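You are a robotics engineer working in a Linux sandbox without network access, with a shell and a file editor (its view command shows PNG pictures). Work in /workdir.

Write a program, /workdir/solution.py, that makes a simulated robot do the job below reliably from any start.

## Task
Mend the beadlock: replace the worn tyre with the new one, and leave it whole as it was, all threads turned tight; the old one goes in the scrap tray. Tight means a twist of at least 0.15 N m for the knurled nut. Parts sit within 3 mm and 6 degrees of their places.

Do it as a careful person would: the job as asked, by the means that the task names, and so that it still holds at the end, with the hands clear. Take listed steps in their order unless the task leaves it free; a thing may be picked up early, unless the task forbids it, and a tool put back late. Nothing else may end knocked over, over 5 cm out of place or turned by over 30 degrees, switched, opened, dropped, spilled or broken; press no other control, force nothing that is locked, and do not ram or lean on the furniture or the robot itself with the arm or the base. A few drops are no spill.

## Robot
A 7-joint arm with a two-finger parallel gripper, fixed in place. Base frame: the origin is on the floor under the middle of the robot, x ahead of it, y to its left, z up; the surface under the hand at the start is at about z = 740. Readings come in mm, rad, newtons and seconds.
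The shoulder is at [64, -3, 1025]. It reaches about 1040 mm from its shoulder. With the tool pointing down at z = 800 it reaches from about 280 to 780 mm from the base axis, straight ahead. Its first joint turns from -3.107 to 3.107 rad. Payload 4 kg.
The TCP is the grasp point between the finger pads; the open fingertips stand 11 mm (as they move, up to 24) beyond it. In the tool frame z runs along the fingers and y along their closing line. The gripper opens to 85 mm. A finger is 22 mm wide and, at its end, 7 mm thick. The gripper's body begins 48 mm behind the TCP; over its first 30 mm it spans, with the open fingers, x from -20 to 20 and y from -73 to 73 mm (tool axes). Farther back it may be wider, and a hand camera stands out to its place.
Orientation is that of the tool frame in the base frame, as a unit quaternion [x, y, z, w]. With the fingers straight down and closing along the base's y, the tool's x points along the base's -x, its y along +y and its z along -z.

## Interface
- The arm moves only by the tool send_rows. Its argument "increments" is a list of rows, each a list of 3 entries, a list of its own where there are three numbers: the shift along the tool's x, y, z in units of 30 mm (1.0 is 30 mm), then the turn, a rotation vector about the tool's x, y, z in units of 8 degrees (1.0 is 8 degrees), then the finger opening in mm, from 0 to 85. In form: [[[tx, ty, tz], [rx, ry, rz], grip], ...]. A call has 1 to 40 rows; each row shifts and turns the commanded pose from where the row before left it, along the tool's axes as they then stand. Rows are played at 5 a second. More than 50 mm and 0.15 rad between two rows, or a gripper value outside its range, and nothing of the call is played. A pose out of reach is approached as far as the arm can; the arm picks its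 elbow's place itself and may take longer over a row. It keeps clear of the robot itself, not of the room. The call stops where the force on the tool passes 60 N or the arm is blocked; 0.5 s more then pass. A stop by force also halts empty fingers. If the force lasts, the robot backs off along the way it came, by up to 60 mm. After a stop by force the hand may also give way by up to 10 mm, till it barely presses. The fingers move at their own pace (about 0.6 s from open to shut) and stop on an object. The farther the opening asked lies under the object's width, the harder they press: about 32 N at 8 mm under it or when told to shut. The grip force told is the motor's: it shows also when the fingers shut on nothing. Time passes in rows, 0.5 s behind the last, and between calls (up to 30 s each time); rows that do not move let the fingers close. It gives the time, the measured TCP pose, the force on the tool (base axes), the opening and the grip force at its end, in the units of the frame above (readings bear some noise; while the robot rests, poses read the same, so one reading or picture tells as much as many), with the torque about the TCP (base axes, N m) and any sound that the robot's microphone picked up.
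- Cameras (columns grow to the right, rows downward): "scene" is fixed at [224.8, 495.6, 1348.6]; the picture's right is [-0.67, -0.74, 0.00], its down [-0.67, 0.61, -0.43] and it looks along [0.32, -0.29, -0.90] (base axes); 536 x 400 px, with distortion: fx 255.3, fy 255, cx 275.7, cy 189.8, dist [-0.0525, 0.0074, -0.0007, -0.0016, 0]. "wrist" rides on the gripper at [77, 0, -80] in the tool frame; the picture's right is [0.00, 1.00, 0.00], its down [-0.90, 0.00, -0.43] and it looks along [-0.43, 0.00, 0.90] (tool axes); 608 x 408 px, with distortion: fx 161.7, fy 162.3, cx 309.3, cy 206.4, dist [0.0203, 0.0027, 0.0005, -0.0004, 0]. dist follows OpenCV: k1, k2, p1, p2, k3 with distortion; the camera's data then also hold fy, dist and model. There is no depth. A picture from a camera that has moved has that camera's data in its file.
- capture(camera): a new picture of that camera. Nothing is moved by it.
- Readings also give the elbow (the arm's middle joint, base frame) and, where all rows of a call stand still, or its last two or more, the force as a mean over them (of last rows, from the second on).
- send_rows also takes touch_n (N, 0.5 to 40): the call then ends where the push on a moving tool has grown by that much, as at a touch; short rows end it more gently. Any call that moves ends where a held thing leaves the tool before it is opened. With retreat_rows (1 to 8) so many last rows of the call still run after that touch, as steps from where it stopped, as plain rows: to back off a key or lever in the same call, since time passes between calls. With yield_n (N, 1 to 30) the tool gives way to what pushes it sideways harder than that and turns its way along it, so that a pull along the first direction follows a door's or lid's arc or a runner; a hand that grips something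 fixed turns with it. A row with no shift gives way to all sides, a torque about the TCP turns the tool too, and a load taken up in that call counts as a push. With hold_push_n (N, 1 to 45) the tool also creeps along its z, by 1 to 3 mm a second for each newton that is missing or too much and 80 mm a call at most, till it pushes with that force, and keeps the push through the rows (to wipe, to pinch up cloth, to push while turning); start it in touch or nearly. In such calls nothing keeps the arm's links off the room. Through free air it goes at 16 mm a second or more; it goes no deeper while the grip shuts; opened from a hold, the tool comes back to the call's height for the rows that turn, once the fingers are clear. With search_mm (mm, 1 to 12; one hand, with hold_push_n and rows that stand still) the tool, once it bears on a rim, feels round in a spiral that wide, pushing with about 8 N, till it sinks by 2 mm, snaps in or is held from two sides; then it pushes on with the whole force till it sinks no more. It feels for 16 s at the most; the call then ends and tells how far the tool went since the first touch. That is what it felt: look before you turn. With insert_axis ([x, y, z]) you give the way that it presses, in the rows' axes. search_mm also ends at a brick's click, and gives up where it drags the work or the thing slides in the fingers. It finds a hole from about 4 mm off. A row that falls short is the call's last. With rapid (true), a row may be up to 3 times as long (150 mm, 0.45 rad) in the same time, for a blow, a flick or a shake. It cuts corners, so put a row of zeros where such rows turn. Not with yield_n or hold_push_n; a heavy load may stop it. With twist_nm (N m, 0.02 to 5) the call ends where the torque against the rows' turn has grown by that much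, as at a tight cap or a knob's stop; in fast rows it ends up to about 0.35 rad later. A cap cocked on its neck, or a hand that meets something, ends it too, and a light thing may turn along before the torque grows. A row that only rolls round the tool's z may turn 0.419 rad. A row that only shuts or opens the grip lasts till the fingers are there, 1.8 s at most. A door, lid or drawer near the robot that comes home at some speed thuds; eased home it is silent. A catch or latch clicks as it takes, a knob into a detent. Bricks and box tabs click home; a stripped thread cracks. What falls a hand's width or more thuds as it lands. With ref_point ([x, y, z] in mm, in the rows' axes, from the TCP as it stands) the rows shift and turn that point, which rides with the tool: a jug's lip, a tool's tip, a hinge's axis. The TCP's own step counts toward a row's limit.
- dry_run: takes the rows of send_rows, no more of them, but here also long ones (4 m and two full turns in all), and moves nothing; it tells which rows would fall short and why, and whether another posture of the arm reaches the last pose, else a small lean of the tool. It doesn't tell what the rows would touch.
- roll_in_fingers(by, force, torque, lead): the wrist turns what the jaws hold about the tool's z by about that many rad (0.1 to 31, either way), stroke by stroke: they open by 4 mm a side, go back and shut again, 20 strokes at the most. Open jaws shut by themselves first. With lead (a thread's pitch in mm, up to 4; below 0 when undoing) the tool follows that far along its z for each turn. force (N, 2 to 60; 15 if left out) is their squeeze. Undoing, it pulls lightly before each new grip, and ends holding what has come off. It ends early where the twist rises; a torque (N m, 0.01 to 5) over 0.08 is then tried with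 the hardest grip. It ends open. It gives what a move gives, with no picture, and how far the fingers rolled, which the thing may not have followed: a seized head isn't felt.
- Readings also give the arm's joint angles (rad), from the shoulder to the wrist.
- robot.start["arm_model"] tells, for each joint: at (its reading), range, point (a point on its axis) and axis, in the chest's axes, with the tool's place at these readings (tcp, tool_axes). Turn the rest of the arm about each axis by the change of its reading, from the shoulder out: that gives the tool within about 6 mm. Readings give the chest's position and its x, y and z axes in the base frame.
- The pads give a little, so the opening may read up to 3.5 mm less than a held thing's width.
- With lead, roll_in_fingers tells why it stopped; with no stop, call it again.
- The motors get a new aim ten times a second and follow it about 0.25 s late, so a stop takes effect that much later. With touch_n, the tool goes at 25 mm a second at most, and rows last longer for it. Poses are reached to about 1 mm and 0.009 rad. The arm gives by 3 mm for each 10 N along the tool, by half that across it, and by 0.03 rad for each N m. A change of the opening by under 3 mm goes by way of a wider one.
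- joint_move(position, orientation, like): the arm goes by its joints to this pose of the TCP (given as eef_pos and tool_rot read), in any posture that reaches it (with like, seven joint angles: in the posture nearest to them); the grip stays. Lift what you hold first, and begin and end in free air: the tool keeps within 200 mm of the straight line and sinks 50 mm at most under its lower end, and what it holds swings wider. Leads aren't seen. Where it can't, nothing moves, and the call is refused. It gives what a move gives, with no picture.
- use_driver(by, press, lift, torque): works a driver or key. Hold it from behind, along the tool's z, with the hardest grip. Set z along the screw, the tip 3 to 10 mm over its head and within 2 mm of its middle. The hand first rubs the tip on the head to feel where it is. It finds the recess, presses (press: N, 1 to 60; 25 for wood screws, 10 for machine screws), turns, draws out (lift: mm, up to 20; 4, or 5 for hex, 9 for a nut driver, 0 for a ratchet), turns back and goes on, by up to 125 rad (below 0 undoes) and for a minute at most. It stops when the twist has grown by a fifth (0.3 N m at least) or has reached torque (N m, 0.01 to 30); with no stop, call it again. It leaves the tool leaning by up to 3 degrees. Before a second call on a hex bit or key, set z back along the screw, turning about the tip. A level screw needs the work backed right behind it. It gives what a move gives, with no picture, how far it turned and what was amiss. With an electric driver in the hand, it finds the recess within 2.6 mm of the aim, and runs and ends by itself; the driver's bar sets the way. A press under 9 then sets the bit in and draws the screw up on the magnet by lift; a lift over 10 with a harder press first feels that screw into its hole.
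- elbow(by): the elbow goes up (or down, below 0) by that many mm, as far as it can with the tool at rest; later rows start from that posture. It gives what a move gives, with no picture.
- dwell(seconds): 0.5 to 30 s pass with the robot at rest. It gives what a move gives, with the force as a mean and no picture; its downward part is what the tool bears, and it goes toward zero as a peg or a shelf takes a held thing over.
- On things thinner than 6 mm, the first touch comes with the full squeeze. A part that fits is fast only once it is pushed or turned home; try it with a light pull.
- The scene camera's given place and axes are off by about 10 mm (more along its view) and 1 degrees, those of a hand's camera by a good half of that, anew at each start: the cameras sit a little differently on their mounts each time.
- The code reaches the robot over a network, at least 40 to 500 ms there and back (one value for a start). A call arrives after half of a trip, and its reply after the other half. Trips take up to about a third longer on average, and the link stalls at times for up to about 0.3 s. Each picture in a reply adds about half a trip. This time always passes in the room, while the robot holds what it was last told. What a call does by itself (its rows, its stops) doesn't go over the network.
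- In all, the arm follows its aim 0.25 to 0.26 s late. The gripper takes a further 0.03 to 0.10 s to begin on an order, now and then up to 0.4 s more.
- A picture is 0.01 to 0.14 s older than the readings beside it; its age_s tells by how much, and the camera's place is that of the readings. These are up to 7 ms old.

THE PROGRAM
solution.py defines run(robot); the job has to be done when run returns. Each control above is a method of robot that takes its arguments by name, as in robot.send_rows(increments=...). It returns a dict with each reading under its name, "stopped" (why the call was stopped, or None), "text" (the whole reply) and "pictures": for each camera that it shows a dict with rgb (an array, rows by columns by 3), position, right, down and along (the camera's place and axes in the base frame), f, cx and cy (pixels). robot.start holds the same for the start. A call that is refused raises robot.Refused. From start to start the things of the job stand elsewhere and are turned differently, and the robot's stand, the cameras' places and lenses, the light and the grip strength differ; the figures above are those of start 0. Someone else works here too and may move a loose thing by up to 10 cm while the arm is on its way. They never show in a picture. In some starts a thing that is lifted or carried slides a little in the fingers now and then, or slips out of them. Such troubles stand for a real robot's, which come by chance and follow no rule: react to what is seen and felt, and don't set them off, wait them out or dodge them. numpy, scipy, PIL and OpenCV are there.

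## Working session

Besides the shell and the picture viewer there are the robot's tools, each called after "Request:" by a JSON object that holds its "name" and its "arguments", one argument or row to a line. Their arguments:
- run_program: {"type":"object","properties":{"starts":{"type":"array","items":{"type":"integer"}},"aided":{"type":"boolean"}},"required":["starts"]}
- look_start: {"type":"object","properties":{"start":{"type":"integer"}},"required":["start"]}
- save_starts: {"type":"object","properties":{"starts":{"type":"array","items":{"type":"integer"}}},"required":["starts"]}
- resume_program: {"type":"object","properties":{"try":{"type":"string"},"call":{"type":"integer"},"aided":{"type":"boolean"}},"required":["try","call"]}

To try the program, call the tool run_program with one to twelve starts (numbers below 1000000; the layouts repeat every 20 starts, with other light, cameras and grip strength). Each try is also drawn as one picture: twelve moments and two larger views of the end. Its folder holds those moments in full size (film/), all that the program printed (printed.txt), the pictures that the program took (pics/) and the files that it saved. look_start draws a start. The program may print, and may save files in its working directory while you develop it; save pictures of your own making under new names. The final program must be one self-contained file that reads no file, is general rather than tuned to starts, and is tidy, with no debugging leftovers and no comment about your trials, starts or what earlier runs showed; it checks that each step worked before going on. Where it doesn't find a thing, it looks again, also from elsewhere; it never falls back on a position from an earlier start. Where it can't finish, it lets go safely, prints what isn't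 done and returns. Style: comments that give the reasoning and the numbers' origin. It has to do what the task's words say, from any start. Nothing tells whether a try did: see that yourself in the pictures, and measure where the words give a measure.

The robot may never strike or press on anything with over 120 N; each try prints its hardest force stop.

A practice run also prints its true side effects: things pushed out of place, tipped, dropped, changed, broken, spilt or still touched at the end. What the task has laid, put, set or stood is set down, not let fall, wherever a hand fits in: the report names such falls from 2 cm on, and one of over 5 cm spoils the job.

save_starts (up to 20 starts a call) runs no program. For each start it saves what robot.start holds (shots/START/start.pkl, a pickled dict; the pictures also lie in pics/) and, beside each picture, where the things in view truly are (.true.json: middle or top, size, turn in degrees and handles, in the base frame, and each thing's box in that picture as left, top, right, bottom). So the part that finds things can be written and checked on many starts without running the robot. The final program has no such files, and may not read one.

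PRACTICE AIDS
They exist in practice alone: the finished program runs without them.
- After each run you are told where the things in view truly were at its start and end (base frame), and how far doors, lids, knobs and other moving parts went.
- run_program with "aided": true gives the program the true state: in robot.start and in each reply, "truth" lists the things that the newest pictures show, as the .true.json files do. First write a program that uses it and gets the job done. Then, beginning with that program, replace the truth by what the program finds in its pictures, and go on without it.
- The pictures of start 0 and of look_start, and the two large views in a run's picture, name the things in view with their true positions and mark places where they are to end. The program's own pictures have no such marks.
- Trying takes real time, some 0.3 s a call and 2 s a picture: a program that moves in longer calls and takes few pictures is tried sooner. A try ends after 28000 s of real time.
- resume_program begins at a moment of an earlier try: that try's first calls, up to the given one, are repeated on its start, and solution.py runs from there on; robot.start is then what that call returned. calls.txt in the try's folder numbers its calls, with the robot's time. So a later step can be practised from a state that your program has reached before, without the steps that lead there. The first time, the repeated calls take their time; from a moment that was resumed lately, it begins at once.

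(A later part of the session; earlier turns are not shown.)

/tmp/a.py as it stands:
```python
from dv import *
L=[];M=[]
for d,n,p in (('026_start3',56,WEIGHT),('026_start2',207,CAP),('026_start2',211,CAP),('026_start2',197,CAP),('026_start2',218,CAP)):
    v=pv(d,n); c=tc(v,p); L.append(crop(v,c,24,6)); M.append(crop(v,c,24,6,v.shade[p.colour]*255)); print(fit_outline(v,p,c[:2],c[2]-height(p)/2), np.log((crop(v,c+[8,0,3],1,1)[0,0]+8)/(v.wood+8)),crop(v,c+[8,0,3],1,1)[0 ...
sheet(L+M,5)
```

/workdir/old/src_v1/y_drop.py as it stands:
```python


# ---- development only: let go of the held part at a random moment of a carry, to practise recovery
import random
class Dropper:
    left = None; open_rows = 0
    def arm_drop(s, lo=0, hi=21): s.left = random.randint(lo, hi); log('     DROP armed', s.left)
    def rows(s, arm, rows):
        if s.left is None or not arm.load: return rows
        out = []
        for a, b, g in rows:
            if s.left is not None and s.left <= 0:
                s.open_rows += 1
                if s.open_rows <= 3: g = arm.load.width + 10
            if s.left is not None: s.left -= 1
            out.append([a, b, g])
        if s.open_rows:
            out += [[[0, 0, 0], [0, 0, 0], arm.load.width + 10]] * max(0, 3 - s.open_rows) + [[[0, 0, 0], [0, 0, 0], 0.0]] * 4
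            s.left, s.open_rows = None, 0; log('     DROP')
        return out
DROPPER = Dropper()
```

```bash
cd /workdir; cat src/c_arm.py src/y_drop.py src/z_dev.py
```

```text
# -------------------------------------------------------------------- moving
class Unfinished(Exception):
    """A step has failed, and there is nothing left to try."""


class Retry(Exception):
    """A step went amiss, but the hand is empty and the step can be begun anew."""


class Slipped(Retry):
    """The held part has fallen out of the fingers."""


class Arm:
    """Rows count from the commanded pose, so this keeps track of it."""

    def __init__(self, robot):
        self.robot = robot
        self.load, self.load_width = None, 0.0      # the Part between the fingers
        self.opening, self.tilt, self.heard = 85.0, UPRIGHT, ''
        self.read(robot.start)
        self.adopt()

    def read(self, reply):
        self.position = np.array(reply['eef_pos'], float)
        self.axes = Rotation.from_quat(reply['tool_rot']).as_matrix()
        self.joints, self.width = reply['joint angles'], reply['grip_width']
        self.force = np.array(reply.get('mean force', reply['wrist_force']), float)
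        self.heard += reply['text'].partition('heard:')[2].split('\n')[0]
        return reply.get('stopped')

    def adopt(self):
        """After a stop the commanded pose is the measured one, to within a mm or so."""
        rough = bearing(self.position) + self.joints[6]     # tells which full turn it is
        (xx, xy), (yx, yy) = self.axes[:2, :2]
        self.yaw = rough + wrap(np.arctan2(yx + xy, xx - yy) - rough)       # whatever the tilt
        self.aim, self.exact = self.position.copy(), False

    def jump(self, target, yaw, tilt=UPRIGHT, like=None):
        """Go by the joints.  This sets the commanded pose anew, so errors don't add up."""
        turn = Rotation.from_matrix(tool_axes(yaw, tilt)).as_quat()
        stopped = self.read(self.robot.joint_move(
            position=[float(x) for x in target], orientation=turn.tolist(),
            like=[float(q) for q in like or self.joints]))
        self.aim, self.yaw, self.tilt, self.exact = np.array(target, float), yaw, tilt, True
        if stopped:
            self.adopt()

    def move(self, target=None, yaw=None, tilt=None, opening=None, step=30.0, rest=0, **guard):
        """Go straight, `step` mm a row, then stand for `rest` rows.  Returns why it stopped."""
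        target = self.aim if target is None else np.array(target, float)
        yaw = self.yaw if yaw is None else yaw
        tilt = self.tilt if tilt is None else tilt
        self.opening = self.opening if opening is None else float(opening)
        shift, first, last = target - self.aim, np.r_[self.yaw, self.tilt], np.r_[yaw, tilt]
        count = int(np.ceil(max(np.linalg.norm(shift) / step,
                                np.linalg.norm(last - first) / 0.14)))
        poses = [tool_axes(turn[0], turn[1:]) for turn in np.linspace(first, last, count + 1)]
        rows = [[(a.T @ shift / count / 30).tolist(),
                 (Rotation.from_matrix(a.T @ b).as_rotvec() / np.radians(8)).tolist(),
                 self.opening] for a, b in zip(poses, poses[1:])]
        rows += [[[0, 0, 0], [0, 0, 0], self.opening]] * rest
        stopped = None
        while rows and not stopped:
            stopped = self.read(self.robot.send_rows(increments=rows[:40], **guard))
            rows = rows[40:]
        self.aim, self.yaw, self.tilt = target, yaw, tilt
        if stopped:
            self.adopt()
        if self.load and self.width < self.load_width / 2:
            self.load = None
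            raise Slipped('it slipped out of the fingers')
        if stopped and 'left the tool' in stopped and not self.load:
            return self.move(target, yaw, tilt, None, step, rest, **guard)   # word of an old slip
        return stopped

    def go(self, *pose, **how):
        """A move through free air, which nothing should stop."""
        stopped = self.move(*pose, **how)
        if stopped:
            raise Unfinished('the arm was ' + stopped)

    def feel(self, target, step=2.0, force=5.0):
        """Go slowly until a touch.

        A stop takes 0.25 s, which at 2 mm a row adds 8 N at most.  Under 5 N the
        noise of the reading would set it off.
        """
        self.move(target, step=step, touch_n=force)

    def rise(self, z=CARRY):
        if self.aim[2] < z - 1:
            self.go(at(self.aim, z))
        if not self.exact:
            self.jump(self.aim, self.yaw, self.tilt)

    def travel(self, xy, yaw, tilt=UPRIGHT, opening=None, z=CARRY):
        """Up first, then across; it ends at rest, as a picture needs."""
        self.rise(z)
        self.go(at(xy, z), yaw, tilt, opening, rest=2)

    def roll(self, by, **how):
        """Turn the nut stroke by stroke along its thread, whose pitch is 1 mm."""
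        stopped = self.read(self.robot.roll_in_fingers(by=by, force=30, lead=np.sign(by), **how))
        self.adopt()
        self.opening = 0.0 if self.width < NUT.width + 3 else NUT.opening
        return stopped or ''


class Eye:
    """The hand camera, with what has been learnt of its mount and of the light."""

    def __init__(self, arm):
        self.arm = arm
        self.error, self.offset, self.wood = np.zeros(6), np.zeros(3), None

    def look(self):
        arm = self.arm
        picture = arm.robot.capture(camera='wrist')['pictures']['wrist']
        position, axes = stated_pose(picture)
        view = View(picture, position - self.offset, axes)
        view.correct(self.error)
        view.tool = arm.position, arm.axes
        view.hide_hand(arm.position, arm.axes, arm.width)
        if self.wood is not None:
            view.shade = shades(view.rgb, self.wood)
        return view

    def learn(self, views, wheel):
        """Calibrate on views of the wheel; returns its axis, or None if they disagree.

        The camera's stated place is off against the tool's readings by a constant
        shift in the base frame too.  That is what does not turn with the hand.
        """
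        turning = np.vstack([np.c_[view.tool[1][:2, :2], np.eye(2)] for view in views])
        apart = np.concatenate([(view.nominal[0] - view.tool[0])[:2] for view in views])
        shift = np.r_[np.linalg.lstsq(turning, apart, rcond=None)[0][2:], 0]
        self.offset = self.offset + shift
        for view in views:
            view.nominal = view.nominal[0] - shift, view.nominal[1]
            view.correct(np.zeros(6))
        above = [view for view in views if gap(view.position, wheel) < 40]
        guesses = [wheel_candidates(view, wheel, 40)[0][1] for view in above]
        error, axis, _ = calibrate(above, guesses, np.zeros(6))
        for view in views:
            view.correct(error)
        error, axis, misfit = calibrate(views, [axis] * len(views), error)
        if misfit > 0.4:               # edges are traced to 0.1 or 0.2 mm
            return None
        self.error = error
        # Most of what lies 80 to 150 mm from the wheel is bare table.
        ring = axis + np.arange(80, 150, 3.0)[:, None, None] * heading(np.arange(126) / 20)
        self.wood = np.median(np.vstack([
            view.sample(view.rgb, ring, TABLE)[view.sample(view.clear, ring, TABLE) > 0.99]
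            for view in views]), 0)
        for view in views:
            view.shade = shades(view.rgb, self.wood)
        return axis




# ---- development only: let go of the held part at a random moment of a carry, to practise recovery
import random
DROP_P = 0.6
class Dropper:
    mode = None; done = set()
    def rows(s, job, rows):
        arm = job.arm; moving = [i for i, r in enumerate(rows) if np.linalg.norm(r[0]) > 0.01]
        if not moving: return None
        d = arm.axes @ np.array(rows[0][0]); flat = abs(d[2]) < 0.5 * np.linalg.norm(d)
        if s.mode == 'lift':
            s.left -= len(moving)
            if s.left >= 0 and not flat: return None
            k = max(0, min(len(moving) - 1, s.left + len(moving))) if not flat else 0
        else:
            if not flat: return None
            f = random.random() ** 1.5
            k = int(len(moving) * (f if gap(arm.position, job.bench.axis) < 60 else 0.999 - f))
        g = arm.load_width + 10; still = [[0, 0, 0], [0, 0, 0]]
        out = rows[:k + 3][-34:] if k < 31 else rows[:34]; k = min(k, len(out) - 1)
        out = [[a, b, g if i >= k else h] for i, (a, b, h) in enumerate(out)] + [still + [g]] * 2 + [still + [0.0]] * 4
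        log('     DROP', s.mode, k); s.mode = None
        return out
DROPPER = Dropper()
_attempt0, _lift0 = Job.attempt, Job.lift
def _attempt1(s, step, part):
    if s.bench and not DROPPER.done: random.seed(int(s.bench.axis[0] * 1e6)); DROPPER.done.add(0)
    DROPPER.want = random.random() < DROP_P; DROPPER.mode = None
    return _attempt0(s, step, part)
def _lift1(s):
    if DROPPER.want:
        DROPPER.want = False; DROPPER.mode = 'lift' if random.random() < 0.25 else 'travel'; DROPPER.left = random.randint(1, 11)
    return _lift0(s)
Job.attempt, Job.lift = _attempt1, _lift1


# ======================= development wrapper (never in the final file) =======================
import pickle, time, traceback
np.set_printoptions(precision=1, suppress=True, linewidth=200)
LOG = open('log.txt', 'w')
def log(*a): print(*a, file=LOG, flush=True)
SKIP = ('t:','eef_pos','tool_rot','wrist_force','torque','grip_width','grasp_force','joint angles','elbow','chest','joints allow','mean force')
SHORT = {'hub cap':'cap','knurled nut':'nut','brass hub weight':'wgt','outer rim':'rim','inner rim':'inn','new tyre':'new','worn tyre':'worn','scrap tray':'tray'}
ALIAS = {'brass weight':'brass hub weight'}
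class Spy:
    def __init__(s, robot):
        s.r = robot; s.start = robot.start; s.Refused = robot.Refused; s.n = 0; s.job = None; s.truth = {}
    def __getattr__(s, name):
        def call(**kw):
            rows = name == 'send_rows' and 'DROPPER' in globals() and DROPPER.mode and s.job.arm.load and DROPPER.rows(s.job, kw['increments'])
            if rows: kw = dict(increments=rows)
            o = getattr(s.r, name)(**kw); s.n += 1
            if rows: o['stopped'] = 'dropped on purpose'
            if name == 'capture':
                cam = kw['camera']; pic = dict(o['pictures'][cam]); a = s.job.arm; tr = o.get('truth') or []
                pic.update(p=a.position.copy(), R=a.axes.copy(), w=a.width, truth=tr, load=a.load and a.load.name, offset=s.job.eye.offset, error=s.job.eye.error, wood=s.job.eye.wood)
                pickle.dump(pic, open('p%03d.pkl' % s.n, 'wb'))
                s.truth = {t['name']: t for t in tr if 'centre' in t}
                log(s.n, 'PIC', ' '.join('%s%s y%s t%s' % (SHORT[k], str([int(x) for x in t['centre']]).replace(' ',''), int(t['yaw']), t.get('tilt')) for k, t in s.truth.items() if k in SHORT))
            elif 'eef_pos' in o:
                arg = {k: v for k, v in kw.items() if k not in ('increments','like','orientation','position')}
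                if 'increments' in kw: arg = '%dr g%.0f %s' % (len(kw['increments']), kw['increments'][-1][2], ' '.join('%s=%s' % x for x in arg.items()))
                R = Rotation.from_quat(o['tool_rot']).as_matrix()
                ex = ' / '.join(l for l in o['text'].split('\n') if not l.startswith(SKIP))
                ex = ex.split('; the commanded pose')[0].replace('the force on the tool changed by as much as was asked', 'TOUCH')
                log(s.n, 't%.0f' % o['t'], name[:4], arg or '', '->', '%.1f %.1f %.1f' % tuple(o['eef_pos']), 'y%.2f' % np.arctan2(R[1,0], R[0,0]), 'F %.1f %.1f %.1f' % tuple(o.get('mean force', o['wrist_force'])), 'w%.1f' % o['grip_width'], ex)
            return o
        return call
def brief(x):
    if isinstance(x, Part): return x.name
    if isinstance(x, View): return 'view'
    if isinstance(x, (float, np.floating)): return '%.2f' % x
    if isinstance(x, Place) and x.axis[2] < 1: return '(%.1f,%.1f;%.1f tilt %.0f az %.0f)' % (x[0][0], x[0][1], x[1], np.degrees(np.arccos(x.axis[2])), np.degrees(np.arctan2(x.axis[1], x.axis[0])))
    if type(x) is tuple: return ' '.join(map(brief, x))
    if isinstance(x, (Place, Tray)): return '(%.1f,%.1f;%.1f)' % (x[0][0], x[0][1], x[1])
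    if isinstance(x, np.ndarray) and x.size < 7: return str(x)
    if x is None or isinstance(x, (bool, int, str, np.bool_)): return str(x)
    return '.'
def traced(f, name, before=False):
    def g(*a, **k):
        if before: log('>>', name, *[brief(x) for x in a[1:]])
        t = time.process_time(); r = f(*a, **k); t = time.process_time() - t
        if not before: log('    ', name, *[b for b in map(brief, a) if b not in ('.', 'view')], '=', brief(r), '(%.1fs)' % t if t > 1 else '')
        return r
    return g
for _n in ('find_part', 'level_on_spindle', 'find_tray', 'find_fallen', 'hollow'): globals()[_n] = traced(globals()[_n], _n)
for _c, _n in ((Bench,'best_yaw'),(Bench,'free_spot'),(Bench,'still_free'),(Job,'set_down'),(Job,'examine'),(Eye,'learn')): setattr(_c, _n, traced(getattr(_c, _n), _n))
for _n in ('take_off','scrap','put_on'): setattr(Job, _n, traced(getattr(Job, _n), _n, True))
_share = View.share
def _share2(s, colour, *a):
    r = _share(s, colour, *a)
    if colour == 'blue': log('     blue share %.2f' % r)
    return r
View.share = _share2
_print = print
def print(*a, **k):
    if 'file' in k or 'DROPPER' not in globals() or 'again' not in a[0] or 'Stop' in a[0]: _print(*a, **k)
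    if 'file' not in k: log('!!', *a)
_init = Job.__init__
def _job_init(s, robot): robot.job = s; _init(s, robot)
Job.__init__ = _job_init
_survey = Job.survey
def _survey2(s):
    _survey(s); b = s.bench
    pickle.dump(dict(bare=b.bare, leaflet=b.leaflet, axis=b.axis, top=b.heights(None)), open('bench.pk', 'wb'))
Job.survey = _survey2
_set_down = Job.set_down; HELD = False
def _set_down2(s, place, yaw, over):
    a = s.arm
    if 'truth' in a.robot.start and HELD:
        v = s.eye.look(); h = s.held_place(); t = a.robot.truth.get(ALIAS.get(a.load.name, a.load.name))
        f = fit_outline(v, a.load, h.xy, h.base); T = tool_axes(a.yaw)[:2, :2]
        if t: log('     HELD', a.load.name, 'true', (np.array(t['centre'][:2]) - h.xy) @ T, 'dz %.1f' % (t['centre'][2] - h.base - (11 if a.load == RIM else height(a.load) / 2)), 'tilt', t.get('tilt'), 'seen', (f.xy - h.xy) @ T, '%.2f %.2f' % f[1:])
    return _set_down(s, place, yaw, over)
Job.set_down = _set_down2
_run = run
def run(robot):
    try: _run(Spy(robot))
    except Exception: print(traceback.format_exc()[-600:])
```

```bash
cd /workdir; sed -n 1,420p src/d_job.py
```

```text
# ------------------------------------------------------------------ the table
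def hand_points(opening):
    """Points on the hand in tool axes: fingers, knuckles, body, camera and wrist."""
    half, tip = opening / 2, fingertip(opening)
    section = [(half + 8, tip), (half + 12, tip - 20), (half + 24, tip - 40), (75, -48), (40, -48)]
    points = [(x, side * y, z) for y, z in section for side in (-1, 1) for x in (-14, 14)]
    points += [(x, y, -58) for x in (50, 80, 108) for y in (-30, 0, 30)]
    points += [(*(46 * heading(k * np.pi / 3)), z) for k in range(6) for z in (-90, -160, -230)]
    return np.array(points)


class Bench:
    """A map of the table round the wheel, and where the loose things were last seen."""
    STEP = 4.0

    def __init__(self, views, axis):
        self.axis, self.tray = axis, None
        self.where = {part: Place(axis, part.seat) for part in (CAP, NUT, WEIGHT, RIM, WORN)}
        self.cells = grid(axis, 340, self.STEP)
        seen = np.array([self.shows(view, view.clear) for view in views])
        # A cell is bare if any view shows wood there.  The leaflet is the hull of a
        # large white patch, which takes in its prints.
        self.bare = np.any(seen & [self.shows(view, view.shade['wood']) for view in views], 0)
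        white = np.sum(seen & [self.shows(view, view.shade['white']) for view in views], 0)
        white = (white > 0.4 * seen.sum(0)) & ~self.bare
        patches, count = ndimage.label(ndimage.binary_dilation(white, iterations=3))
        leaflet = np.zeros(white.shape, np.uint8)
        for k in range(1, count + 1):
            points = np.argwhere(white & (patches == k))[:, ::-1]
            if len(points) * self.STEP ** 2 > 60 ** 2:
                cv2.fillConvexPoly(leaflet, cv2.convexHull(points.astype(np.int32)), 1)
        self.leaflet = (leaflet > 0) & ~self.bare

    def shows(self, view, image):
        return smooth(view.sample(image, self.cells, TABLE), band(0, 6, self.STEP)) > 0.6

    def distance(self, xy):
        return np.linalg.norm(self.cells - xy, axis=2)

    def distance_from(self, region):
        return ndimage.distance_transform_edt(~region) * self.STEP

    def beyond_tray(self, xy):
        sides = heading(self.tray.angle + np.array([0, np.pi / 2]))
        return (np.abs((xy - self.tray.xy) @ sides.T) - TRAY_SIZE / 2).max(-1)

    def on_wheel(self, place):
        return gap(place.xy, self.axis) < 5 and place.axis[2] == 1

    def in_the_open(self, place):
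        """Flat on the table, and far enough from the tyre for the fingers."""
        return place.base == TABLE and place.axis[2] == 1 and gap(place.xy, self.axis) > 80

    def settle(self, part, place):
        """Round a fallen part's pose off to what it rests on.

        Its height is measured to 3 mm, and its tilt to 8 degrees.  The jaws take a
        small part from above at up to 40 degrees.
        """
        floor = TRAY_FLOOR if self.beyond_tray(place.xy) < 0 else TABLE
        if place.axis[2] < np.cos(np.radians(40 if part in SMALL else 8)):
            return place
        if gap(place.xy, self.axis) < 5:
            return Place(self.axis, place.base)
        return Place(place.xy, floor if place.base < floor + 5 else place.base)

    def heights(self, but):
        """The top of what stands on each cell, leaving out one part."""
        top = np.where(self.leaflet, 2000.0, TABLE)
        discs = [(self.axis, 60, TABLE + 6), (self.axis, 30, TABLE + 41),   # plate, inner rim
                 (self.axis, 5, SPINDLE_TOP)]
        discs += [(place.xy, radius(part), place.base + height(part))
                  for part, place in self.where.items() if part != but]
        for xy, r, z in discs:
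            top = np.where(self.distance(xy) <= r, np.maximum(top, z), top)
        if self.tray:
            beyond = self.beyond_tray(self.cells)
            top = np.maximum(top, np.select([beyond > 0, beyond > -6], [0, TRAY_LIP], TABLE + 1))
        return top

    def ground(self, part, near, within):
        """What a part that fell near this place could rest on; 0 where it cannot be."""
        top = ndimage.maximum_filter(self.heights(part), 3)
        top[self.distance(self.axis) < 12] = part.seat
        top[(self.distance(near) > within) | (top > CARRY)] = 0
        top[(self.distance_from(self.bare) > 40) & (self.distance(self.axis) > 80)
            & (self.beyond_tray(self.cells) > 0)] = 0                       # off the table
        if part.lean:
            top[self.distance(self.where[NEW if part == WORN else WORN].xy) < 50] = 0
        return top

    def room(self, top, tcp, axes, opening):
        """How near the hand comes to anything on the table, or to the end of the arm's reach.

        By the arm's model the wrist lies 310 mm behind the TCP, and keeps between
        245 and 735 mm from the shoulder.
        """
        hand = tcp + hand_points(opening) @ axes.T
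        near = (top > TABLE + 5) & (self.distance(tcp[:2]) < 160 + 100 * np.hypot(*axes[:2, 2]))
        beside = np.linalg.norm(hand[:, None, :2] - self.cells[near], axis=2)
        free = np.maximum(beside, hand[:, None, 2] - top[near]).min(initial=50)
        reach = np.linalg.norm(tcp - 310 * axes[:, 2] - at(SHOULDER, SHOULDER_Z))
        return float(min(free, reach - 250, 730 - reach))

    def best_yaw(self, part, place, wishes, pitch=0.0, enough=25):
        """The hand's turn for this part and place: with enough room, and near a wish.

        The last joint turns 3.05 either way of the bearing.  Leaning towards the
        robot adds reach, so a level tyre is pinched within 1.3 of that side.
        """
        top, middle, wishes = self.heights(part), bearing(place.xy), np.array(wishes)
        low, high = (-2.7, -0.3) if part.lean and place.axis[2] == 1 else (-2.85, 2.85)

        def merit(yaw):
            tcp, tilt = grip_pose(part, place, yaw)
            room = self.room(top, tcp, tool_axes(yaw, tilt + [0, pitch]), part.opening + 6)
            return min(room, enough) - 5 * np.abs(wrap(yaw - wishes)).min()

        turns = np.r_[np.clip(wrap(wishes - middle), low, high), np.arange(low, high, 0.15)]
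        return float(max(middle + turns, key=merit))

    def free_spot(self, part):
        """Bare wood near the wheel, with 45 mm for the fingers all round if it can be had.

        The hand and its camera stand out 110 mm, which sets the distance from the
        spindle and from the leaflet.
        """
        margin = self.distance_from(~self.bare | (self.heights(part) > TABLE)) - radius(part)
        from_wheel, reach = self.distance(self.axis), self.distance(SHOULDER)
        score = (np.minimum(margin, 45) - 0.2 * from_wheel
                 + 0.5 * np.minimum(self.distance_from(self.leaflet), 130))
        score[(margin < 15) | (from_wheel < 120) | (reach < 280) | (reach > 680)] = -np.inf
        k = np.unravel_index(score.argmax(), score.shape)
        if np.isinf(score[k]):
            raise Unfinished('there is no free place for the ' + part.name)
        return Place(self.cells[k], TABLE)

    def still_free(self, view, part, place):
        """Strike off the map what has come to lie near this place since the survey."""
        near = self.distance(place.xy) < radius(part) + (10 if part.lean else 25)
        taken = near & self.shows(view, view.clear) & self.shows(view, sum(
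            view.shade[colour] for colour in ('dark', 'yellow', 'red')))
        taken &= self.heights(part) == TABLE
        self.bare &= ~taken
        return taken.sum() < 4

    def standpoint(self, xy):
        """The nearest place over which the hand can turn right round."""
        reach = self.distance(SHOULDER)
        free = (self.distance_from(self.leaflet) > 145) & (reach > 290) & (reach < 660)
        distance = np.where(free, self.distance(xy), np.inf)
        return self.cells[np.unravel_index(distance.argmin(), distance.shape)]


# -------------------------------------------------------------------- the job
class Job:
    def __init__(self, robot):
        self.arm = Arm(robot)
        self.eye = Eye(self.arm)
        self.bench = None
        self.turned = dict.fromkeys((CAP, NUT, WEIGHT, RIM, WORN, NEW), 0.0)   # since the start
        self.grip_yaw, self.grip_shift = 0.0, np.zeros(3)
        self.setbacks = 0              # in the present step
        self.astray = False            # the part in question may lie anyhow

    # ---- finding things
    def survey(self):
        """Find the wheel, calibrate the hand camera on it, and map the table."""
        arm, eye = self.arm, self.eye
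        for wheel in self.wheel_guesses():
            middle = bearing(wheel)
            yaw = middle + 1.5
            arm.jump(at(wheel - CAMERA_OUT * heading(yaw), TABLE + 220), yaw,
                     like=[middle, 0.6, 0, 1.3, 0, 1.2, 1.5])       # elbow up, over the table
            arm.go(rest=1)
            score, wheel = wheel_candidates(eye.look(), wheel, 200)[0]
            if score < 0.3:            # seen from above, the wheel scores 0.55 or more
                continue
            views = []
            for turn, back, z in ((1.5, 1, 220), (1.5, 0, 150), (0, 1, 150),
                                  (-1.5, 1, 220), (-1.5, 0, 150)):
                yaw = bearing(wheel) + turn
                arm.go(at(wheel - back * CAMERA_OUT * heading(yaw), TABLE + z), yaw, rest=2)
                views.append(eye.look())
            axis = eye.learn(views, wheel)
            if axis is not None:
                break
        else:
            raise Unfinished('the wheel was not found')
        bench = self.bench = Bench(views, axis)
        bench.tray = self.seek('scrap tray', axis, lambda view: find_tray(view, axis, 320), views)
        bench.where[NEW] = self.seek(NEW.name, axis,
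                                     lambda view: self.spot(view, NEW, axis, 320), views)
        bench.bare |= bench.distance(bench.where[NEW].xy) < radius(NEW) + 8

    def wheel_guesses(self):
        """What the fixed camera shows, twice over, and then places all round in reach."""
        for _ in range(2):
            picture = self.arm.robot.capture(camera='scene')['pictures']['scene']
            view = View(picture, *stated_pose(picture))
            for score, xy in wheel_candidates(view, SHOULDER, 800):
                if score > 0.15 and 300 < gap(xy, SHOULDER) < 720:
                    yield xy
        ahead = bearing(self.arm.position)
        for turn in (0, 0.5, -0.5):
            yield SHOULDER + 480 * heading(ahead + turn)

    def seek(self, name, near, find, views):
        """Try `find` on these views, then on new ones from above and around a place."""
        for view in views:
            found = find(view)
            if found:
                return found
        top, middle = self.bench.heights(None), bearing(near)
        for out, way in ((0, 0), (110, np.pi), (130, -1.6), (130, 1.6), (110, 0)):
            over = near + out * heading(middle + way)
            for yaw in (bearing(over) - 1.5, bearing(over) + 1.5):
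                tcp = at(over - CAMERA_OUT * heading(yaw), CARRY)
                if self.bench.room(top, tcp, tool_axes(yaw), 85) > 10:
                    load = self.arm.load
                    self.arm.travel(tcp, yaw, (load.lean, 0) if load else UPRIGHT,
                                    None if load else 85)
                    found = find(self.look())
                    if found:
                        return found
        raise Unfinished('the %s was not found' % name)

    def look(self):
        view, arm = self.eye.look(), self.arm
        if arm.load:
            view.hide_part(arm.load, self.held_place())
        return view

    def spot(self, view, part, near, within=160):
        """Where this view shows the part: on the spindle or lying flat near a place."""
        bench = self.bench
        if gap(near, bench.axis) < 100 and 40 < gap(view.position, bench.axis) < 140 \
                and part in bench.where:
            base = level_on_spindle(view, part, bench.axis)
            if base is not None:
                return Place(bench.axis, base)
        shun = [(bench.axis, 40 + radius(part))]
        shun += [(place.xy, radius(other)) for other, place in bench.where.items()
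                 if other != part and other.colour == part.colour]
        place = find_part(view, part, near, within, shun)
        return None if place and part == NEW and place.base == TRAY_FLOOR else place

    def hover(self, part, place, yaw):
        """Go to where the fingers point at the part; higher if it stands askew."""
        target, tilt = grip_pose(part, place, yaw)
        along = tool_axes(yaw, tilt)[:, 2]
        back = np.clip((CARRY - target[2]) / -along[2], 45, 130)
        self.arm.travel(target - back * along, yaw, tilt, part.opening if part.lean else 60,
                        CARRY if place.axis[2] == 1 else CARRY + 50)

    def usual_yaw(self, part, place):
        """Mid-range of the arm, or a little off it so as not to repeat a failure."""
        off = 0.5 * ((self.setbacks + 1) % 3 - 1) if self.setbacks > 1 else 0
        return self.bench.best_yaw(part, place, [bearing(place.xy) - np.pi / 2 + off])

    def locate(self, part):
        """Measure the part from above it, following it if someone has moved it."""
        where = self.bench.where
        for _ in range(0 if self.astray else 3):
            last = where[part]
            self.hover(part, last, self.usual_yaw(part, last))
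            place = self.spot(self.look(), part, last.xy)
            if place is None:
                break
            where[part] = place
            if gap(place.xy, last.xy) < 8:
                return place
        where[part], self.astray = self.examine(part), False
        return where[part]

    def examine(self, part):
        """Find a part however it lies: from high up, and then from close by."""
        bench = self.bench
        around = bench.axis + 180 * heading(bearing(bench.axis) + np.array([np.pi, 1.6, -1.6]))
        mistaken = []
        for near in [bench.where[part].xy, bench.axis, *around]:
            views = self.views_round(part, near, CARRY + 20, bearing(near) + np.pi / 4)
            for _ in range(2):
                ground = bench.ground(part, near, 260)
                for xy in mistaken:
                    ground[bench.distance(xy) < radius(part)] = 0
                place, score = find_fallen(views, part, bench.cells, ground)
                if score < 0.3:
                    break
                top = centre_of(part, place)[2] + half_height(part, place.axis)
                close = self.views_round(part, place.xy, top + 35 if part in SMALL else CARRY + 30,
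                                         np.arctan2(place.axis[1], place.axis[0]))
                ground = bench.ground(part, place.xy, 10 + radius(part) / 2)
                checked, score = find_fallen(close, part, bench.cells, ground)
                if score > 0.45:       # a part scores 0.5 to 0.8, other things' edges about 0.3
                    return bench.settle(part, checked)
                mistaken.append(place.xy)
        raise Unfinished('the %s was not found' % part.name)

    def views_round(self, part, xy, lowest, first):
        """Four views a quarter turn apart, as low over a place as the hand has room to turn."""
        arm, bench = self.arm, self.bench
        over, top = bench.standpoint(xy), bench.heights(part)
        middle = bearing(over)
        yaws = middle + np.sort(wrap(first + np.arange(4) * np.pi / 2 - middle).clip(-2.85, 2.85))
        z = lowest
        while z < CARRY and min(bench.room(top, at(over + 15 * heading(yaw), z), tool_axes(yaw), 85)
                                for yaw in np.arange(0, 2 * np.pi, 0.4)) < 12:
            z += 15
        views = []
        for yaw in yaws if arm.yaw < bearing(arm.position) else yaws[::-1]:
            if not views:
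                arm.travel(over + 15 * heading(yaw), yaw, opening=85, z=max(z, CARRY + 20))
            arm.go(at(over + 15 * heading(yaw), z), yaw, rest=2)
            views.append(self.look())
        return views

    # ---- taking and setting down
    def held_place(self):
        arm = self.arm
        middle = self.held_point(Place(np.zeros(2), 0.0), arm.yaw)
        return Place((arm.position - middle)[:2], arm.position[2] - middle[2])

    def held_point(self, place, yaw):
        """Where the TCP has to stand for the held part to be at this place."""
        tcp, tilt = grip_pose(self.arm.load, place, yaw)
        return tcp + tool_axes(yaw, tilt) @ self.grip_shift

    def grasp(self, part, place, yaw=None, widths=None):
        arm, bench = self.arm, self.bench
        if bench.on_wheel(place) and abs(place.base - part.seat) < 5:
            place = place._replace(base=part.seat)
        bench.where[part] = place
        yaw = self.usual_yaw(part, place) if yaw is None else yaw
        self.hover(part, place, yaw)
        target, tilt = grip_pose(part, place, yaw)
        axes = tool_axes(yaw, tilt)
        # On a tyre the inner finger has less play than the outer one.
        entry = target + axes[:, 1] * (2.5 if part.lean else 0)
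        # 45 mm back, the fingertips clear whatever may have been pushed under them.
        arm.go(entry - 45 * axes[:, 2], opening=part.opening, step=20)
        arm.feel(entry, step=5, force=7)
        if (entry - arm.position) @ axes[:, 2] > 2.5:
            arm.go(arm.aim - 45 * axes[:, 2], step=15)
            raise Retry('a finger met something')
        if part.lean:
            arm.go(target, opening=part.width + 6.5, rest=1)
        arm.go(opening=0, rest=4)
        width, (least, most) = arm.width, widths or (part.width, part.width)
        if not least - 3 < width < most + 3:
            self.let_go(part)
            raise Retry('the jaws closed to %.0f mm' % width)
        # The jaws centre the part along their line; along x it stays where it was seen.
        arm.load, arm.load_width, self.grip_yaw = part, width, yaw
        self.grip_shift = (arm.position - target) @ axes * [1, 0, 1]

    def lift(self):
        """Slowly until the part is clear of the spindle or its neighbours; then level it."""
        arm, part = self.arm, self.arm.load
        place = self.bench.where[part]
        start = grip_pose(part, place, self.grip_yaw)[0][2]
        underside = centre_of(part, place)[2] - half_height(part, place.axis)
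        on_spindle = gap(place.xy, self.bench.axis) < radius(part) + 5
        clear = SPINDLE_TOP + 3 if on_spindle else underside + 26
        if arm.move(at(arm.aim, start + clear - underside), step=5, touch_n=15):
            arm.feel(at(arm.aim, start - 3))
            self.let_go(part)
            raise Retry('it stuck on the way up')
        arm.rise(max(CARRY, start + SPINDLE_TOP + 14 - underside))
        arm.go(tilt=(part.lean, 0))

    def let_go(self, part):
        """Open no more than needed, and draw the fingers out along their length."""
        arm = self.arm
        if arm.load:
            self.turned[part] += arm.yaw - self.grip_yaw
        arm.load = None
        if part.lean:
            arm.go(opening=part.width + 8.5, rest=2)
            arm.go(arm.aim + 3 * arm.axes[:, 1], opening=part.opening)
        else:
            arm.go(opening=part.opening, rest=3)
        arm.go(arm.aim - 45 * arm.axes[:, 2], step=15)
        arm.rise()

    def set_down(self, place, yaw, over):
        """Lower the held part by touch from `over`; returns how high above its place it rests."""
        arm = self.arm
        target = self.held_point(place, yaw)
        arm.go(at(target, target[2] + over - place.base), yaw, step=20, rest=1)
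        if target[2] + 20 < arm.aim[2] and place.base < TRAY_LIP:
            if arm.move(target + 12 * UP, step=5, touch_n=5):
                return arm.position[2] - target[2]
        arm.feel(target - 8 * UP)
        return arm.position[2] - target[2]

    def park(self, pitch=0.0):
        """Set the held part down on free table; `pitch` tips the hand over first."""
        arm, bench, part = self.arm, self.bench, self.arm.load
        for _ in range(6):
            place = bench.free_spot(part)
            sideways = bearing(place.xy) + np.array([-1, 1] if pitch else [-1]) * np.pi / 2
            yaw = bench.best_yaw(part, place, sideways, pitch)
            arm.travel(self.held_point(place, yaw), yaw, (part.lean, 0))
            if not bench.still_free(self.look(), part, place):
                continue
            arm.go(tilt=(part.lean, pitch))
            if self.set_down(place, yaw, TABLE + height(NEW) + 8) < 10:
                bench.where[part] = place
                return self.let_go(part)
            bench.bare &= bench.distance(place.xy) > radius(part) + 15
        raise Unfinished('the %s could not be set down' % part.name)

    def find_flat(self, part):
        """Locate a part.  If it lies askew or on top of things, lay it on the table first."""
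        for _ in range(6):
            place = self.locate(part)
            if self.bench.on_wheel(place) or self.bench.in_the_open(place):
                return place
            print('%s: it lies badly; laying it flat' % part.name)
```

```bash
cd /workdir; sed -n 420,900p src/d_job.py
```

```text
            print('%s: it lies badly; laying it flat' % part.name)
            self.lay_flat(part, place)
            self.astray = True
        raise Unfinished('the %s would not lie flat' % part.name)

    def lay_flat(self, part, place):
        """A tyre or the rim is gripped as ever, with the hand tilted as it is.

        A small part is gripped from above.  If it lies on its side, that is across
        its diameter and with its top towards the camera; with the hand tipped by
        60 degrees it then drops the last 30 onto its base.  The same move tips an
        upturned cap onto its side.
        """
        bench, pitch = self.bench, 0.0
        if part in SMALL:
            top_way = np.arctan2(place.axis[1], place.axis[0])
            ways = np.array([top_way] if part == CAP else [top_way, top_way + np.pi])
            underside = centre_of(part, place)[2] - half_height(part, place.axis)
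            # Close under the tyre, it is taken with the edge of the pads.
            out = place.xy - bench.axis
            beside = underside < NEW.seat and np.linalg.norm(out) < 70
            spot = Place(place.xy + 7 * beside * unit(out),
                         TABLE if underside < TABLE + 4 else underside)
            on_side = abs(place.axis[2]) < 0.75
            yaw = (bench.best_yaw(part, spot, ways, enough=10) if on_side
                   else self.usual_yaw(part, spot))
            if place.axis[2] < -0.75 or (on_side and np.abs(wrap(yaw - ways)).min() < 0.5):
                pitch = np.radians(60)
            self.grasp(part, spot, yaw, (height(part), np.hypot(part.width, height(part))))
        else:
            self.grasp(part, place)
        self.lift()
        self.park(pitch)

    # ---- the steps
    def attempt(self, step, part):
        """Run a step; after a slip or a miss, look for the part and begin it anew."""
        arm = self.arm
        for self.setbacks in range(8):
            try:
                return step(part)
            except Retry as trouble:
                print('%s: %s; trying again' % (part.name, trouble))
                self.astray = True
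                if isinstance(trouble, Slipped):
                    below = arm.position[:2] - part.aside * heading(arm.yaw - np.pi / 2)
                    self.bench.where[part] = Place(below, TABLE)
                    arm.go(opening=part.opening, rest=3)
        raise Unfinished('the %s failed time and again' % part.name)

    def take_off(self, part):
        place = self.find_flat(part)
        if gap(place.xy, self.bench.axis) > 100:       # it lies well clear already
            return
        self.grasp(part, place)
        if part == NUT and self.bench.on_wheel(place):
            self.unscrew()
        self.lift()
        self.park()

    def unscrew(self):
        """The thread is six turns long; a call turns it by about two."""
        arm = self.arm
        if self.setbacks:              # if it fell back, it only lies on the thread
            start = arm.aim.copy()
            if not arm.move(start + 8 * UP, step=1, touch_n=6):
                return
            arm.go(start)
        arm.load = None                # the fingers open between the strokes
        for _ in range(6):
            stopped = arm.roll(-31)
            if 'come off' in stopped:
                arm.load, self.grip_shift = NUT, np.zeros(3)
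                return
            if stopped:
                break
        self.let_go(NUT)
        raise Retry('it did not come off its thread')

    def scrap(self, part):
        arm, bench = self.arm, self.bench
        place = self.locate(part)
        if place.base != TRAY_FLOOR or place.axis[2] < 1:
            self.grasp(part, place)
            if bench.on_wheel(place):
                self.shake_off_inner_rim()
            self.lift()
            self.put_in_tray(part)
            place = self.locate(part)
        if place.base != TRAY_FLOOR or place.axis[2] < 1:
            raise Retry('it does not lie in the tray')
        # Where the inner rim is missing, the stand's blue plate shows in its place.
        yaw = bearing(bench.axis) - np.pi / 2
        arm.travel(bench.axis - 50 * heading(yaw), yaw, opening=60)
        if self.look().share('blue', bench.axis, TABLE + 35, 12, 22) > 0.6:
            raise Unfinished('the inner rim is no longer on the spindle')

    def shake_off_inner_rim(self):
        """The loose inner rim may come up in the tyre; the spindle can work it out.

        Once the tyre is 20 mm up, it meets no force from the side unless the rim
        is still in it.
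        """
        arm = self.arm
        seated, across = arm.aim.copy(), arm.axes[:, 0]
        for size in (3.5, 4.5, 5.5, 5.5):
            for k in range(1, 7):
                arm.go(seated + 2.5 * k * UP + across * size * (-1) ** k, step=4, rest=1)
            pushes = []
            for side in (-1, 1):
                arm.go(seated + 22 * UP + across * 5 * side, step=4, rest=4)
                pushes.append(arm.force @ across)
            arm.go(seated + 22 * UP, step=4)
            if pushes[0] - pushes[1] < 1.5:
                return
            arm.feel(seated)
        self.let_go(WORN)
        raise Retry('the inner rim is stuck in it')

    def put_in_tray(self, part):
        arm, bench = self.arm, self.bench
        for _ in range(5):
            last = Place(bench.tray.xy, TRAY_FLOOR)
            yaw = self.usual_yaw(part, last)
            # Held back by 45 mm, the tyre doesn't hide the tray.
            arm.travel(self.held_point(last, yaw)[:2] - 45 * heading(yaw), yaw, (part.lean, 0))
            bench.tray = self.seek('scrap tray', last.xy,
                                   lambda view: find_tray(view, last.xy, 140), [self.look()])
            if gap(bench.tray.xy, last.xy) > 25:
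                continue
            place = Place(bench.tray.xy, TRAY_FLOOR)
            yaw = bench.best_yaw(part, place, [yaw])
            arm.travel(self.held_point(place, yaw), yaw, (part.lean, 0))
            if self.set_down(place, yaw, TRAY_LIP + 15) < 10:     # on the lip it would be 22
                bench.where[part] = place
                return self.let_go(part)
        self.park()
        raise Retry('it did not go into the tray')

    def put_on(self, part):
        bench = self.bench
        place = self.find_flat(part)
        self.grasp(part, place)
        # One that fell onto its seat can stay; but only a fresh snap shows that the cap holds.
        if part == CAP or not bench.on_wheel(place) or place.base > part.seat + (
                10 if part == NUT else 5):
            self.lift()
            self.thread_on(part)
        bench.where[part] = Place(bench.axis, part.seat)
        if part == NUT:
            self.tighten()
        if part == CAP:
            self.snap_on()
        self.let_go(part)
        place = self.locate(part)
        if not bench.on_wheel(place) or abs(place.base - part.seat) > 5:
            raise Retry('it is not on its seat')

    def thread_on(self, part):
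        """Over the spindle and down, turned as it was at first."""
        arm, bench = self.arm, self.bench
        middle = bearing(bench.axis)
        yaw = middle - np.pi / 2
        if part in (CAP, WEIGHT, RIM):
            yaw = middle + np.clip(wrap(self.grip_yaw - self.turned[part] - middle), -2.7, 2.7)
        place = Place(bench.axis, THREAD_START if part == NUT else part.seat)
        arm.travel(self.held_point(place, yaw), yaw, (part.lean, 0))
        arm.heard = ''
        high = self.set_down(place, yaw, SPINDLE_TOP + 6)
        if high > 4:                   # it stands on the spindle's tip or on a rim's edge
            seated = arm.position[2] - high
            arm.move(rest=3, hold_push_n=6, search_mm=7 if part.lean else 5)
            arm.adopt()
            high = arm.position[2] - seated
        if high > 6:
            arm.move(at(arm.aim, CARRY), step=5, touch_n=15)
            self.park()
            raise Retry('it did not go on')

    def tighten(self):
        """To twice the 0.15 N m asked for, as the reading chatters by up to 0.1."""
        self.arm.load = None           # the fingers open between the strokes
        for _ in range(7):
            stopped = self.arm.roll(31, torque=0.33)
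            if 'torque asked' in stopped:
                return
            if 'nothing' in stopped:
                break
        self.let_go(NUT)
        raise Retry('it did not turn tight')

    def snap_on(self):
        """The cap snaps home at about 10 N; the sound may be told only with the next call."""
        arm = self.arm
        for force in (14, 20):
            arm.feel(arm.aim - 16 * UP, force=force)
            arm.go(rest=1)
            if 'snap' in arm.heard:
                return
        self.let_go(CAP)
        raise Retry('it did not snap on')

    def give_up(self):
        """Set down what is held, and take the hand away."""
        arm = self.arm
        for _ in range(2):
            try:
                if arm.load:
                    self.park()
                arm.go(opening=min(max(arm.width + 14, arm.opening), 85), rest=3)
                return arm.rise(CARRY + 30)
            except (Retry, Unfinished, arm.robot.Refused):
                if arm.load:
                    arm.load = None
                    arm.feel(at(arm.aim, TABLE + 20), step=5)


def run(robot):
    job = Job(robot)
    steps = [('take off the ' + part.name, job.take_off, part) for part in (CAP, NUT, WEIGHT, RIM)]
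    steps += [('put the worn tyre in the scrap tray', job.scrap, WORN)]
    steps += [('put on the ' + part.name, job.put_on, part)
              for part in (NEW, RIM, WEIGHT, NUT, CAP)]
    try:
        job.survey()
        while steps:
            job.attempt(*steps[0][1:])
            del steps[0]
        job.arm.go(at(job.arm.aim, TABLE + 220), opening=85)
        print('The new tyre is on, the wheel is whole and tight, the worn tyre is in the tray.')
    except (Unfinished, robot.Refused) as trouble:
        print('Stopped: %s.  Not done: %s.' % (trouble, ', '.join(step[0] for step in steps)))
        job.give_up()
```

```bash
cd /workdir; cat rv.py; cat dv.py; cat a.py; ls runs | tail -20; ls runs/031_start0 | head -80 | tr '\n' ' '
```

```text
"""compact view of recoveries: rv.py 031 [start] """
import sys,glob,re
NM={'hub cap':'cap','knurled nut':'nut','brass weight':'wgt','outer rim':'rim','new tyre':'new','worn tyre':'worn'}
for d in sorted(glob.glob('runs/%s_start%s'%(sys.argv[1],sys.argv[2] if len(sys.argv)>2 else '*')),key=lambda x:int(x.split('start')[1])):
    print('==',d[5:]); truth={}; n=0; sc=[]; ax=None; hol=[]; out=[]
    for l in open(d+'/log.txt'):
        l=l.rstrip()
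        m=re.match(r'(\d+) ',l)
        if m: n=int(m[1])
        if ' PIC ' in l:
            for k,c,t in re.findall(r'(\w+)\[([^\]]*)\] y-?\d+ t(\w+)',l): truth[k]=([int(x) for x in c.split(',')],t)
        if 'learn' in l and '[' in l: ax=[float(x) for x in re.findall(r'\[([^\]]*)\]',l)[-1].split()]
        if 'hollow' in l: hol.append(l.split('=')[1].strip())
        if 'find_fallen' in l:
            name=[k for k in NM if k in l][0]; r=re.search(r'= \(([^)]*)\) ([\d.]+)',l); sc.append(r[2]); last=r[1]
            t=truth.get(NM[name]); x=[float(v) for v in re.split('[,; ]',r[1])[:2]]
            if t and ((x[0]-t[0][0])**2+(x[1]-t[0][1])**2)**.5>6: sc[-1]+='x'
        if 'examine' in l or ('Stopped' in l and sc):
            t=truth.get(NM[name]); r=((t[0][0]-ax[0])**2+(t[0][1]-ax[1])**2)**.5 if t else -1
            out.append('  %d %s true %s r%.0f t%s | %s %s %s'%(n,NM[name],t and t[0],r,t and t[1],l.split('= ')[1].split(')')[0]+')' if 'examine' in l else last,' '.join(sc[:8]),'h'+'/'.join(hol[-2:]) if hol else '')); sc=[]; hol=[]
        if l.startswith('!!') and 'slipped' not in l: out.append('  %d %s'%(n,l[3:].split('Not done')[0].replace('; trying again','')))
        if 'blue share' in l and float(l.split()[-1])>0.1: out.append(l)
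    print('\n'.join(out[:int(sys.argv[3]) if len(sys.argv)>3 else 14]))
import pickle,glob,numpy as np,cv2,os,sys
for f in sorted(glob.glob('/workdir/src/[a-d]_*.py')): exec(open(f).read())
np.set_printoptions(precision=2,suppress=True,linewidth=170)
PARTS={p.name:p for p in (CAP,NUT,WEIGHT,RIM,NEW,WORN)}; TN={CAP:'hub cap',NUT:'knurled nut',WEIGHT:'brass hub weight',RIM:'outer rim',NEW:'new tyre',WORN:'worn tyre'}
def pv(d,n=None):
    f=d if n is None else 'runs/%s/p%03d.pkl'%(d,n)
    p=pickle.load(open(f,'rb'))
    if p['wood'] is None: return None
    sp,sa=stated_pose(p); v=View(p,sp-p['offset'],sa); v.correct(p['error']); v.hide_hand(p['p'],p['R'],p['w']); v.tool=p['p'],p['R']
    v.shade=shades(v.rgb,p['wood']); v.wood=p['wood']; v.T={t['name']:t for t in p['truth'] if 'centre' in t}; v.pic=p
    v.axis=pickle.load(open(os.path.dirname(f)+'/bench.pk','rb'))['axis']; return v
def tc(v,part):
    t=v.T.get(TN[part]); return None if t is None else np.array(t['centre'],float)
def crop(v,p,half=32,sc=6,im=None):
    u=v.project(p); im=v.rgb if im is None else im
    return cv2.resize(cv2.getRectSubPix(im.astype(np.float32),(2*half,2*half),(float(u[0]),float(u[1]))),None,fx=sc,fy=sc,interpolation=cv2.INTER_CUBIC)
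def sheet(L,nc,f='v/t.png'):
    L=[np.clip(x,0,255).astype(np.uint8) for x in L]; L=[x if x.ndim==3 else np.dstack([x]*3) for x in L]
    while len(L)%nc: L.append(np.zeros_like(L[0]))
    cv2.imwrite(f,np.vstack([np.hstack(L[i:i+nc]) for i in range(0,len(L),nc)])[...,::-1])
from dv import *
import re,time
from multiprocessing import Pool

def cases():
    C=[]
    for d in sorted(glob.glob('runs/029_*')):
        for l in open(d+'/log.txt'):
            m=re.match(r'!! LANDED (.*) (back|off) r .* n (\d+)',l)
            if m:
                part=[p for p in TN if TN[p]==m[1]][0]; n=int(m[3])
                fs=[f for f in sorted(glob.glob(d+'/p*.pkl')) if int(f[-7:-4])>n][:3]
                if len(fs)==3: C.append((part.name,fs))
    C.append((CAP.name,['runs/028_start2/p%03d.pkl'%n for n in (3,6,9)]))
    fs=[f for f in sorted(glob.glob('runs/027_start1/p*.pkl')) if int(f[-7:-4])>172]
    C.append((WEIGHT.name,fs[:3]))
    return [c for i,c in enumerate(C) if (c[0]!=CAP.name or i%3==0) and not (os.environ.get('NEG') and c[0] in (CAP.name,RIM.name))]
def one(c):
    part=PARTS[c[0]]; V=[pv(f) for f in c[1]]; t=[v.T[TN[part]] for v in V if TN[part] in v.T][0]; T=np.array(t['centre'],float)
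    axis=V[0].axis; b=pickle.load(open(os.path.dirname(c[1][0])+'/bench.pk','rb')); cells=grid(axis,340,4.0)
    d=np.linalg.norm(cells-axis,axis=2); top=np.where(d<55,808,np.where(d<60,746,740)).astype(float); top[d<15]=830
    ok=(np.linalg.norm(cells-T[:2],axis=2)<200)&~b['leaflet']&(ndimage.distance_transform_edt(~b['bare'])*4<70)
    for o in PARTS.values():
        if o!=part and part.lean and o.lean:
            for v in V:
                if TN[o] in v.T: ok&=np.linalg.norm(cells-v.T[TN[o]]['centre'][:2],axis=2)>50
    if os.environ.get('NEG'): ok&=np.linalg.norm(cells-T[:2],axis=2)>radius(part)*2+40
    t0=time.process_time(); c_,a,s,cs,ss=find_fallen(V,part,cells[ok],top[ok]); t0=time.process_time()-t0
    if part==RIM: c_=c_+a*4.5
    if os.environ.get('NEG'):
        TT={k:t for v in V for k,t in v.T.items()}; k=min(TT,key=lambda k:np.linalg.norm(np.array(TT[k]['centre'])-c_)); return '%-16s %-13s %.2f near %s %s tilt %.0f'%(c[1][0][9:-4],part.name,s,k,np.round(c_-TT[k]['centre']),np.degrees(np.arccos(a[2])))
    far=np.linalg.norm(cs-c_,axis=1)>8
    return '%-16s %-13s r%3d z%d tilt %3d | err %s tilt %3.0f az %4.0f score %.2f %.1fs'%(c[1][0][9:-4],part.name,gap(T,axis),T[2],t['tilt'],np.round(c_-T,1),np.degrees(np.arccos(a[2])),np.degrees(np.arctan2(a[1],a[0])),s,t0)
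if __name__=='__main__':
    cv2.setNumThreads(1)
    with Pool(os.cpu_count()) as P: print('\n'.join(sorted(P.map(one,cases()),key=lambda s:s[17:24])))
028_start2
029_start0
029_start1
029_start10
029_start11
029_start2
029_start3
029_start4
029_start5
029_start6
029_start7
029_start8
029_start9
030_start6
031_start0
031_start1
031_start2
031_start3
031_start4
031_start5
bench.pk calls.txt film film.png log.txt p001.pkl p004.pkl p006.pkl p008.pkl p010.pkl p012.pkl p014.pkl p017.pkl p025.pkl p034.pkl p046.pkl p055.pkl p063.pkl p072.pkl p083.pkl p085.pkl p087.pkl p089.pkl p093.pkl p095.pkl p097.pkl p099.pkl p107.pkl p116.pkl p139.pkl p141.pkl p143.pkl p145.pkl p149.pkl p151.pkl p153.pkl p155.pkl p165.pkl p167.pkl p169.pkl p171.pkl p175.pkl p177.pkl p179.pkl p181.pkl p191.pkl p193.pkl p195.pkl p197.pkl p201.pkl p203.pkl p205.pkl p207.pkl p217.pkl p219.pkl p221.pkl p223.pkl p227.pkl p229.pkl p231.pkl p233.pkl p243.pkl p245.pkl p247.pkl p249.pkl p253.pkl p255.pkl p257.pkl p259.pkl p269.pkl p271.pkl p273.pkl p275.pkl p279.pkl p281.pkl p283.pkl p285.pkl p295.pkl p297.pkl p299.pkl 
```

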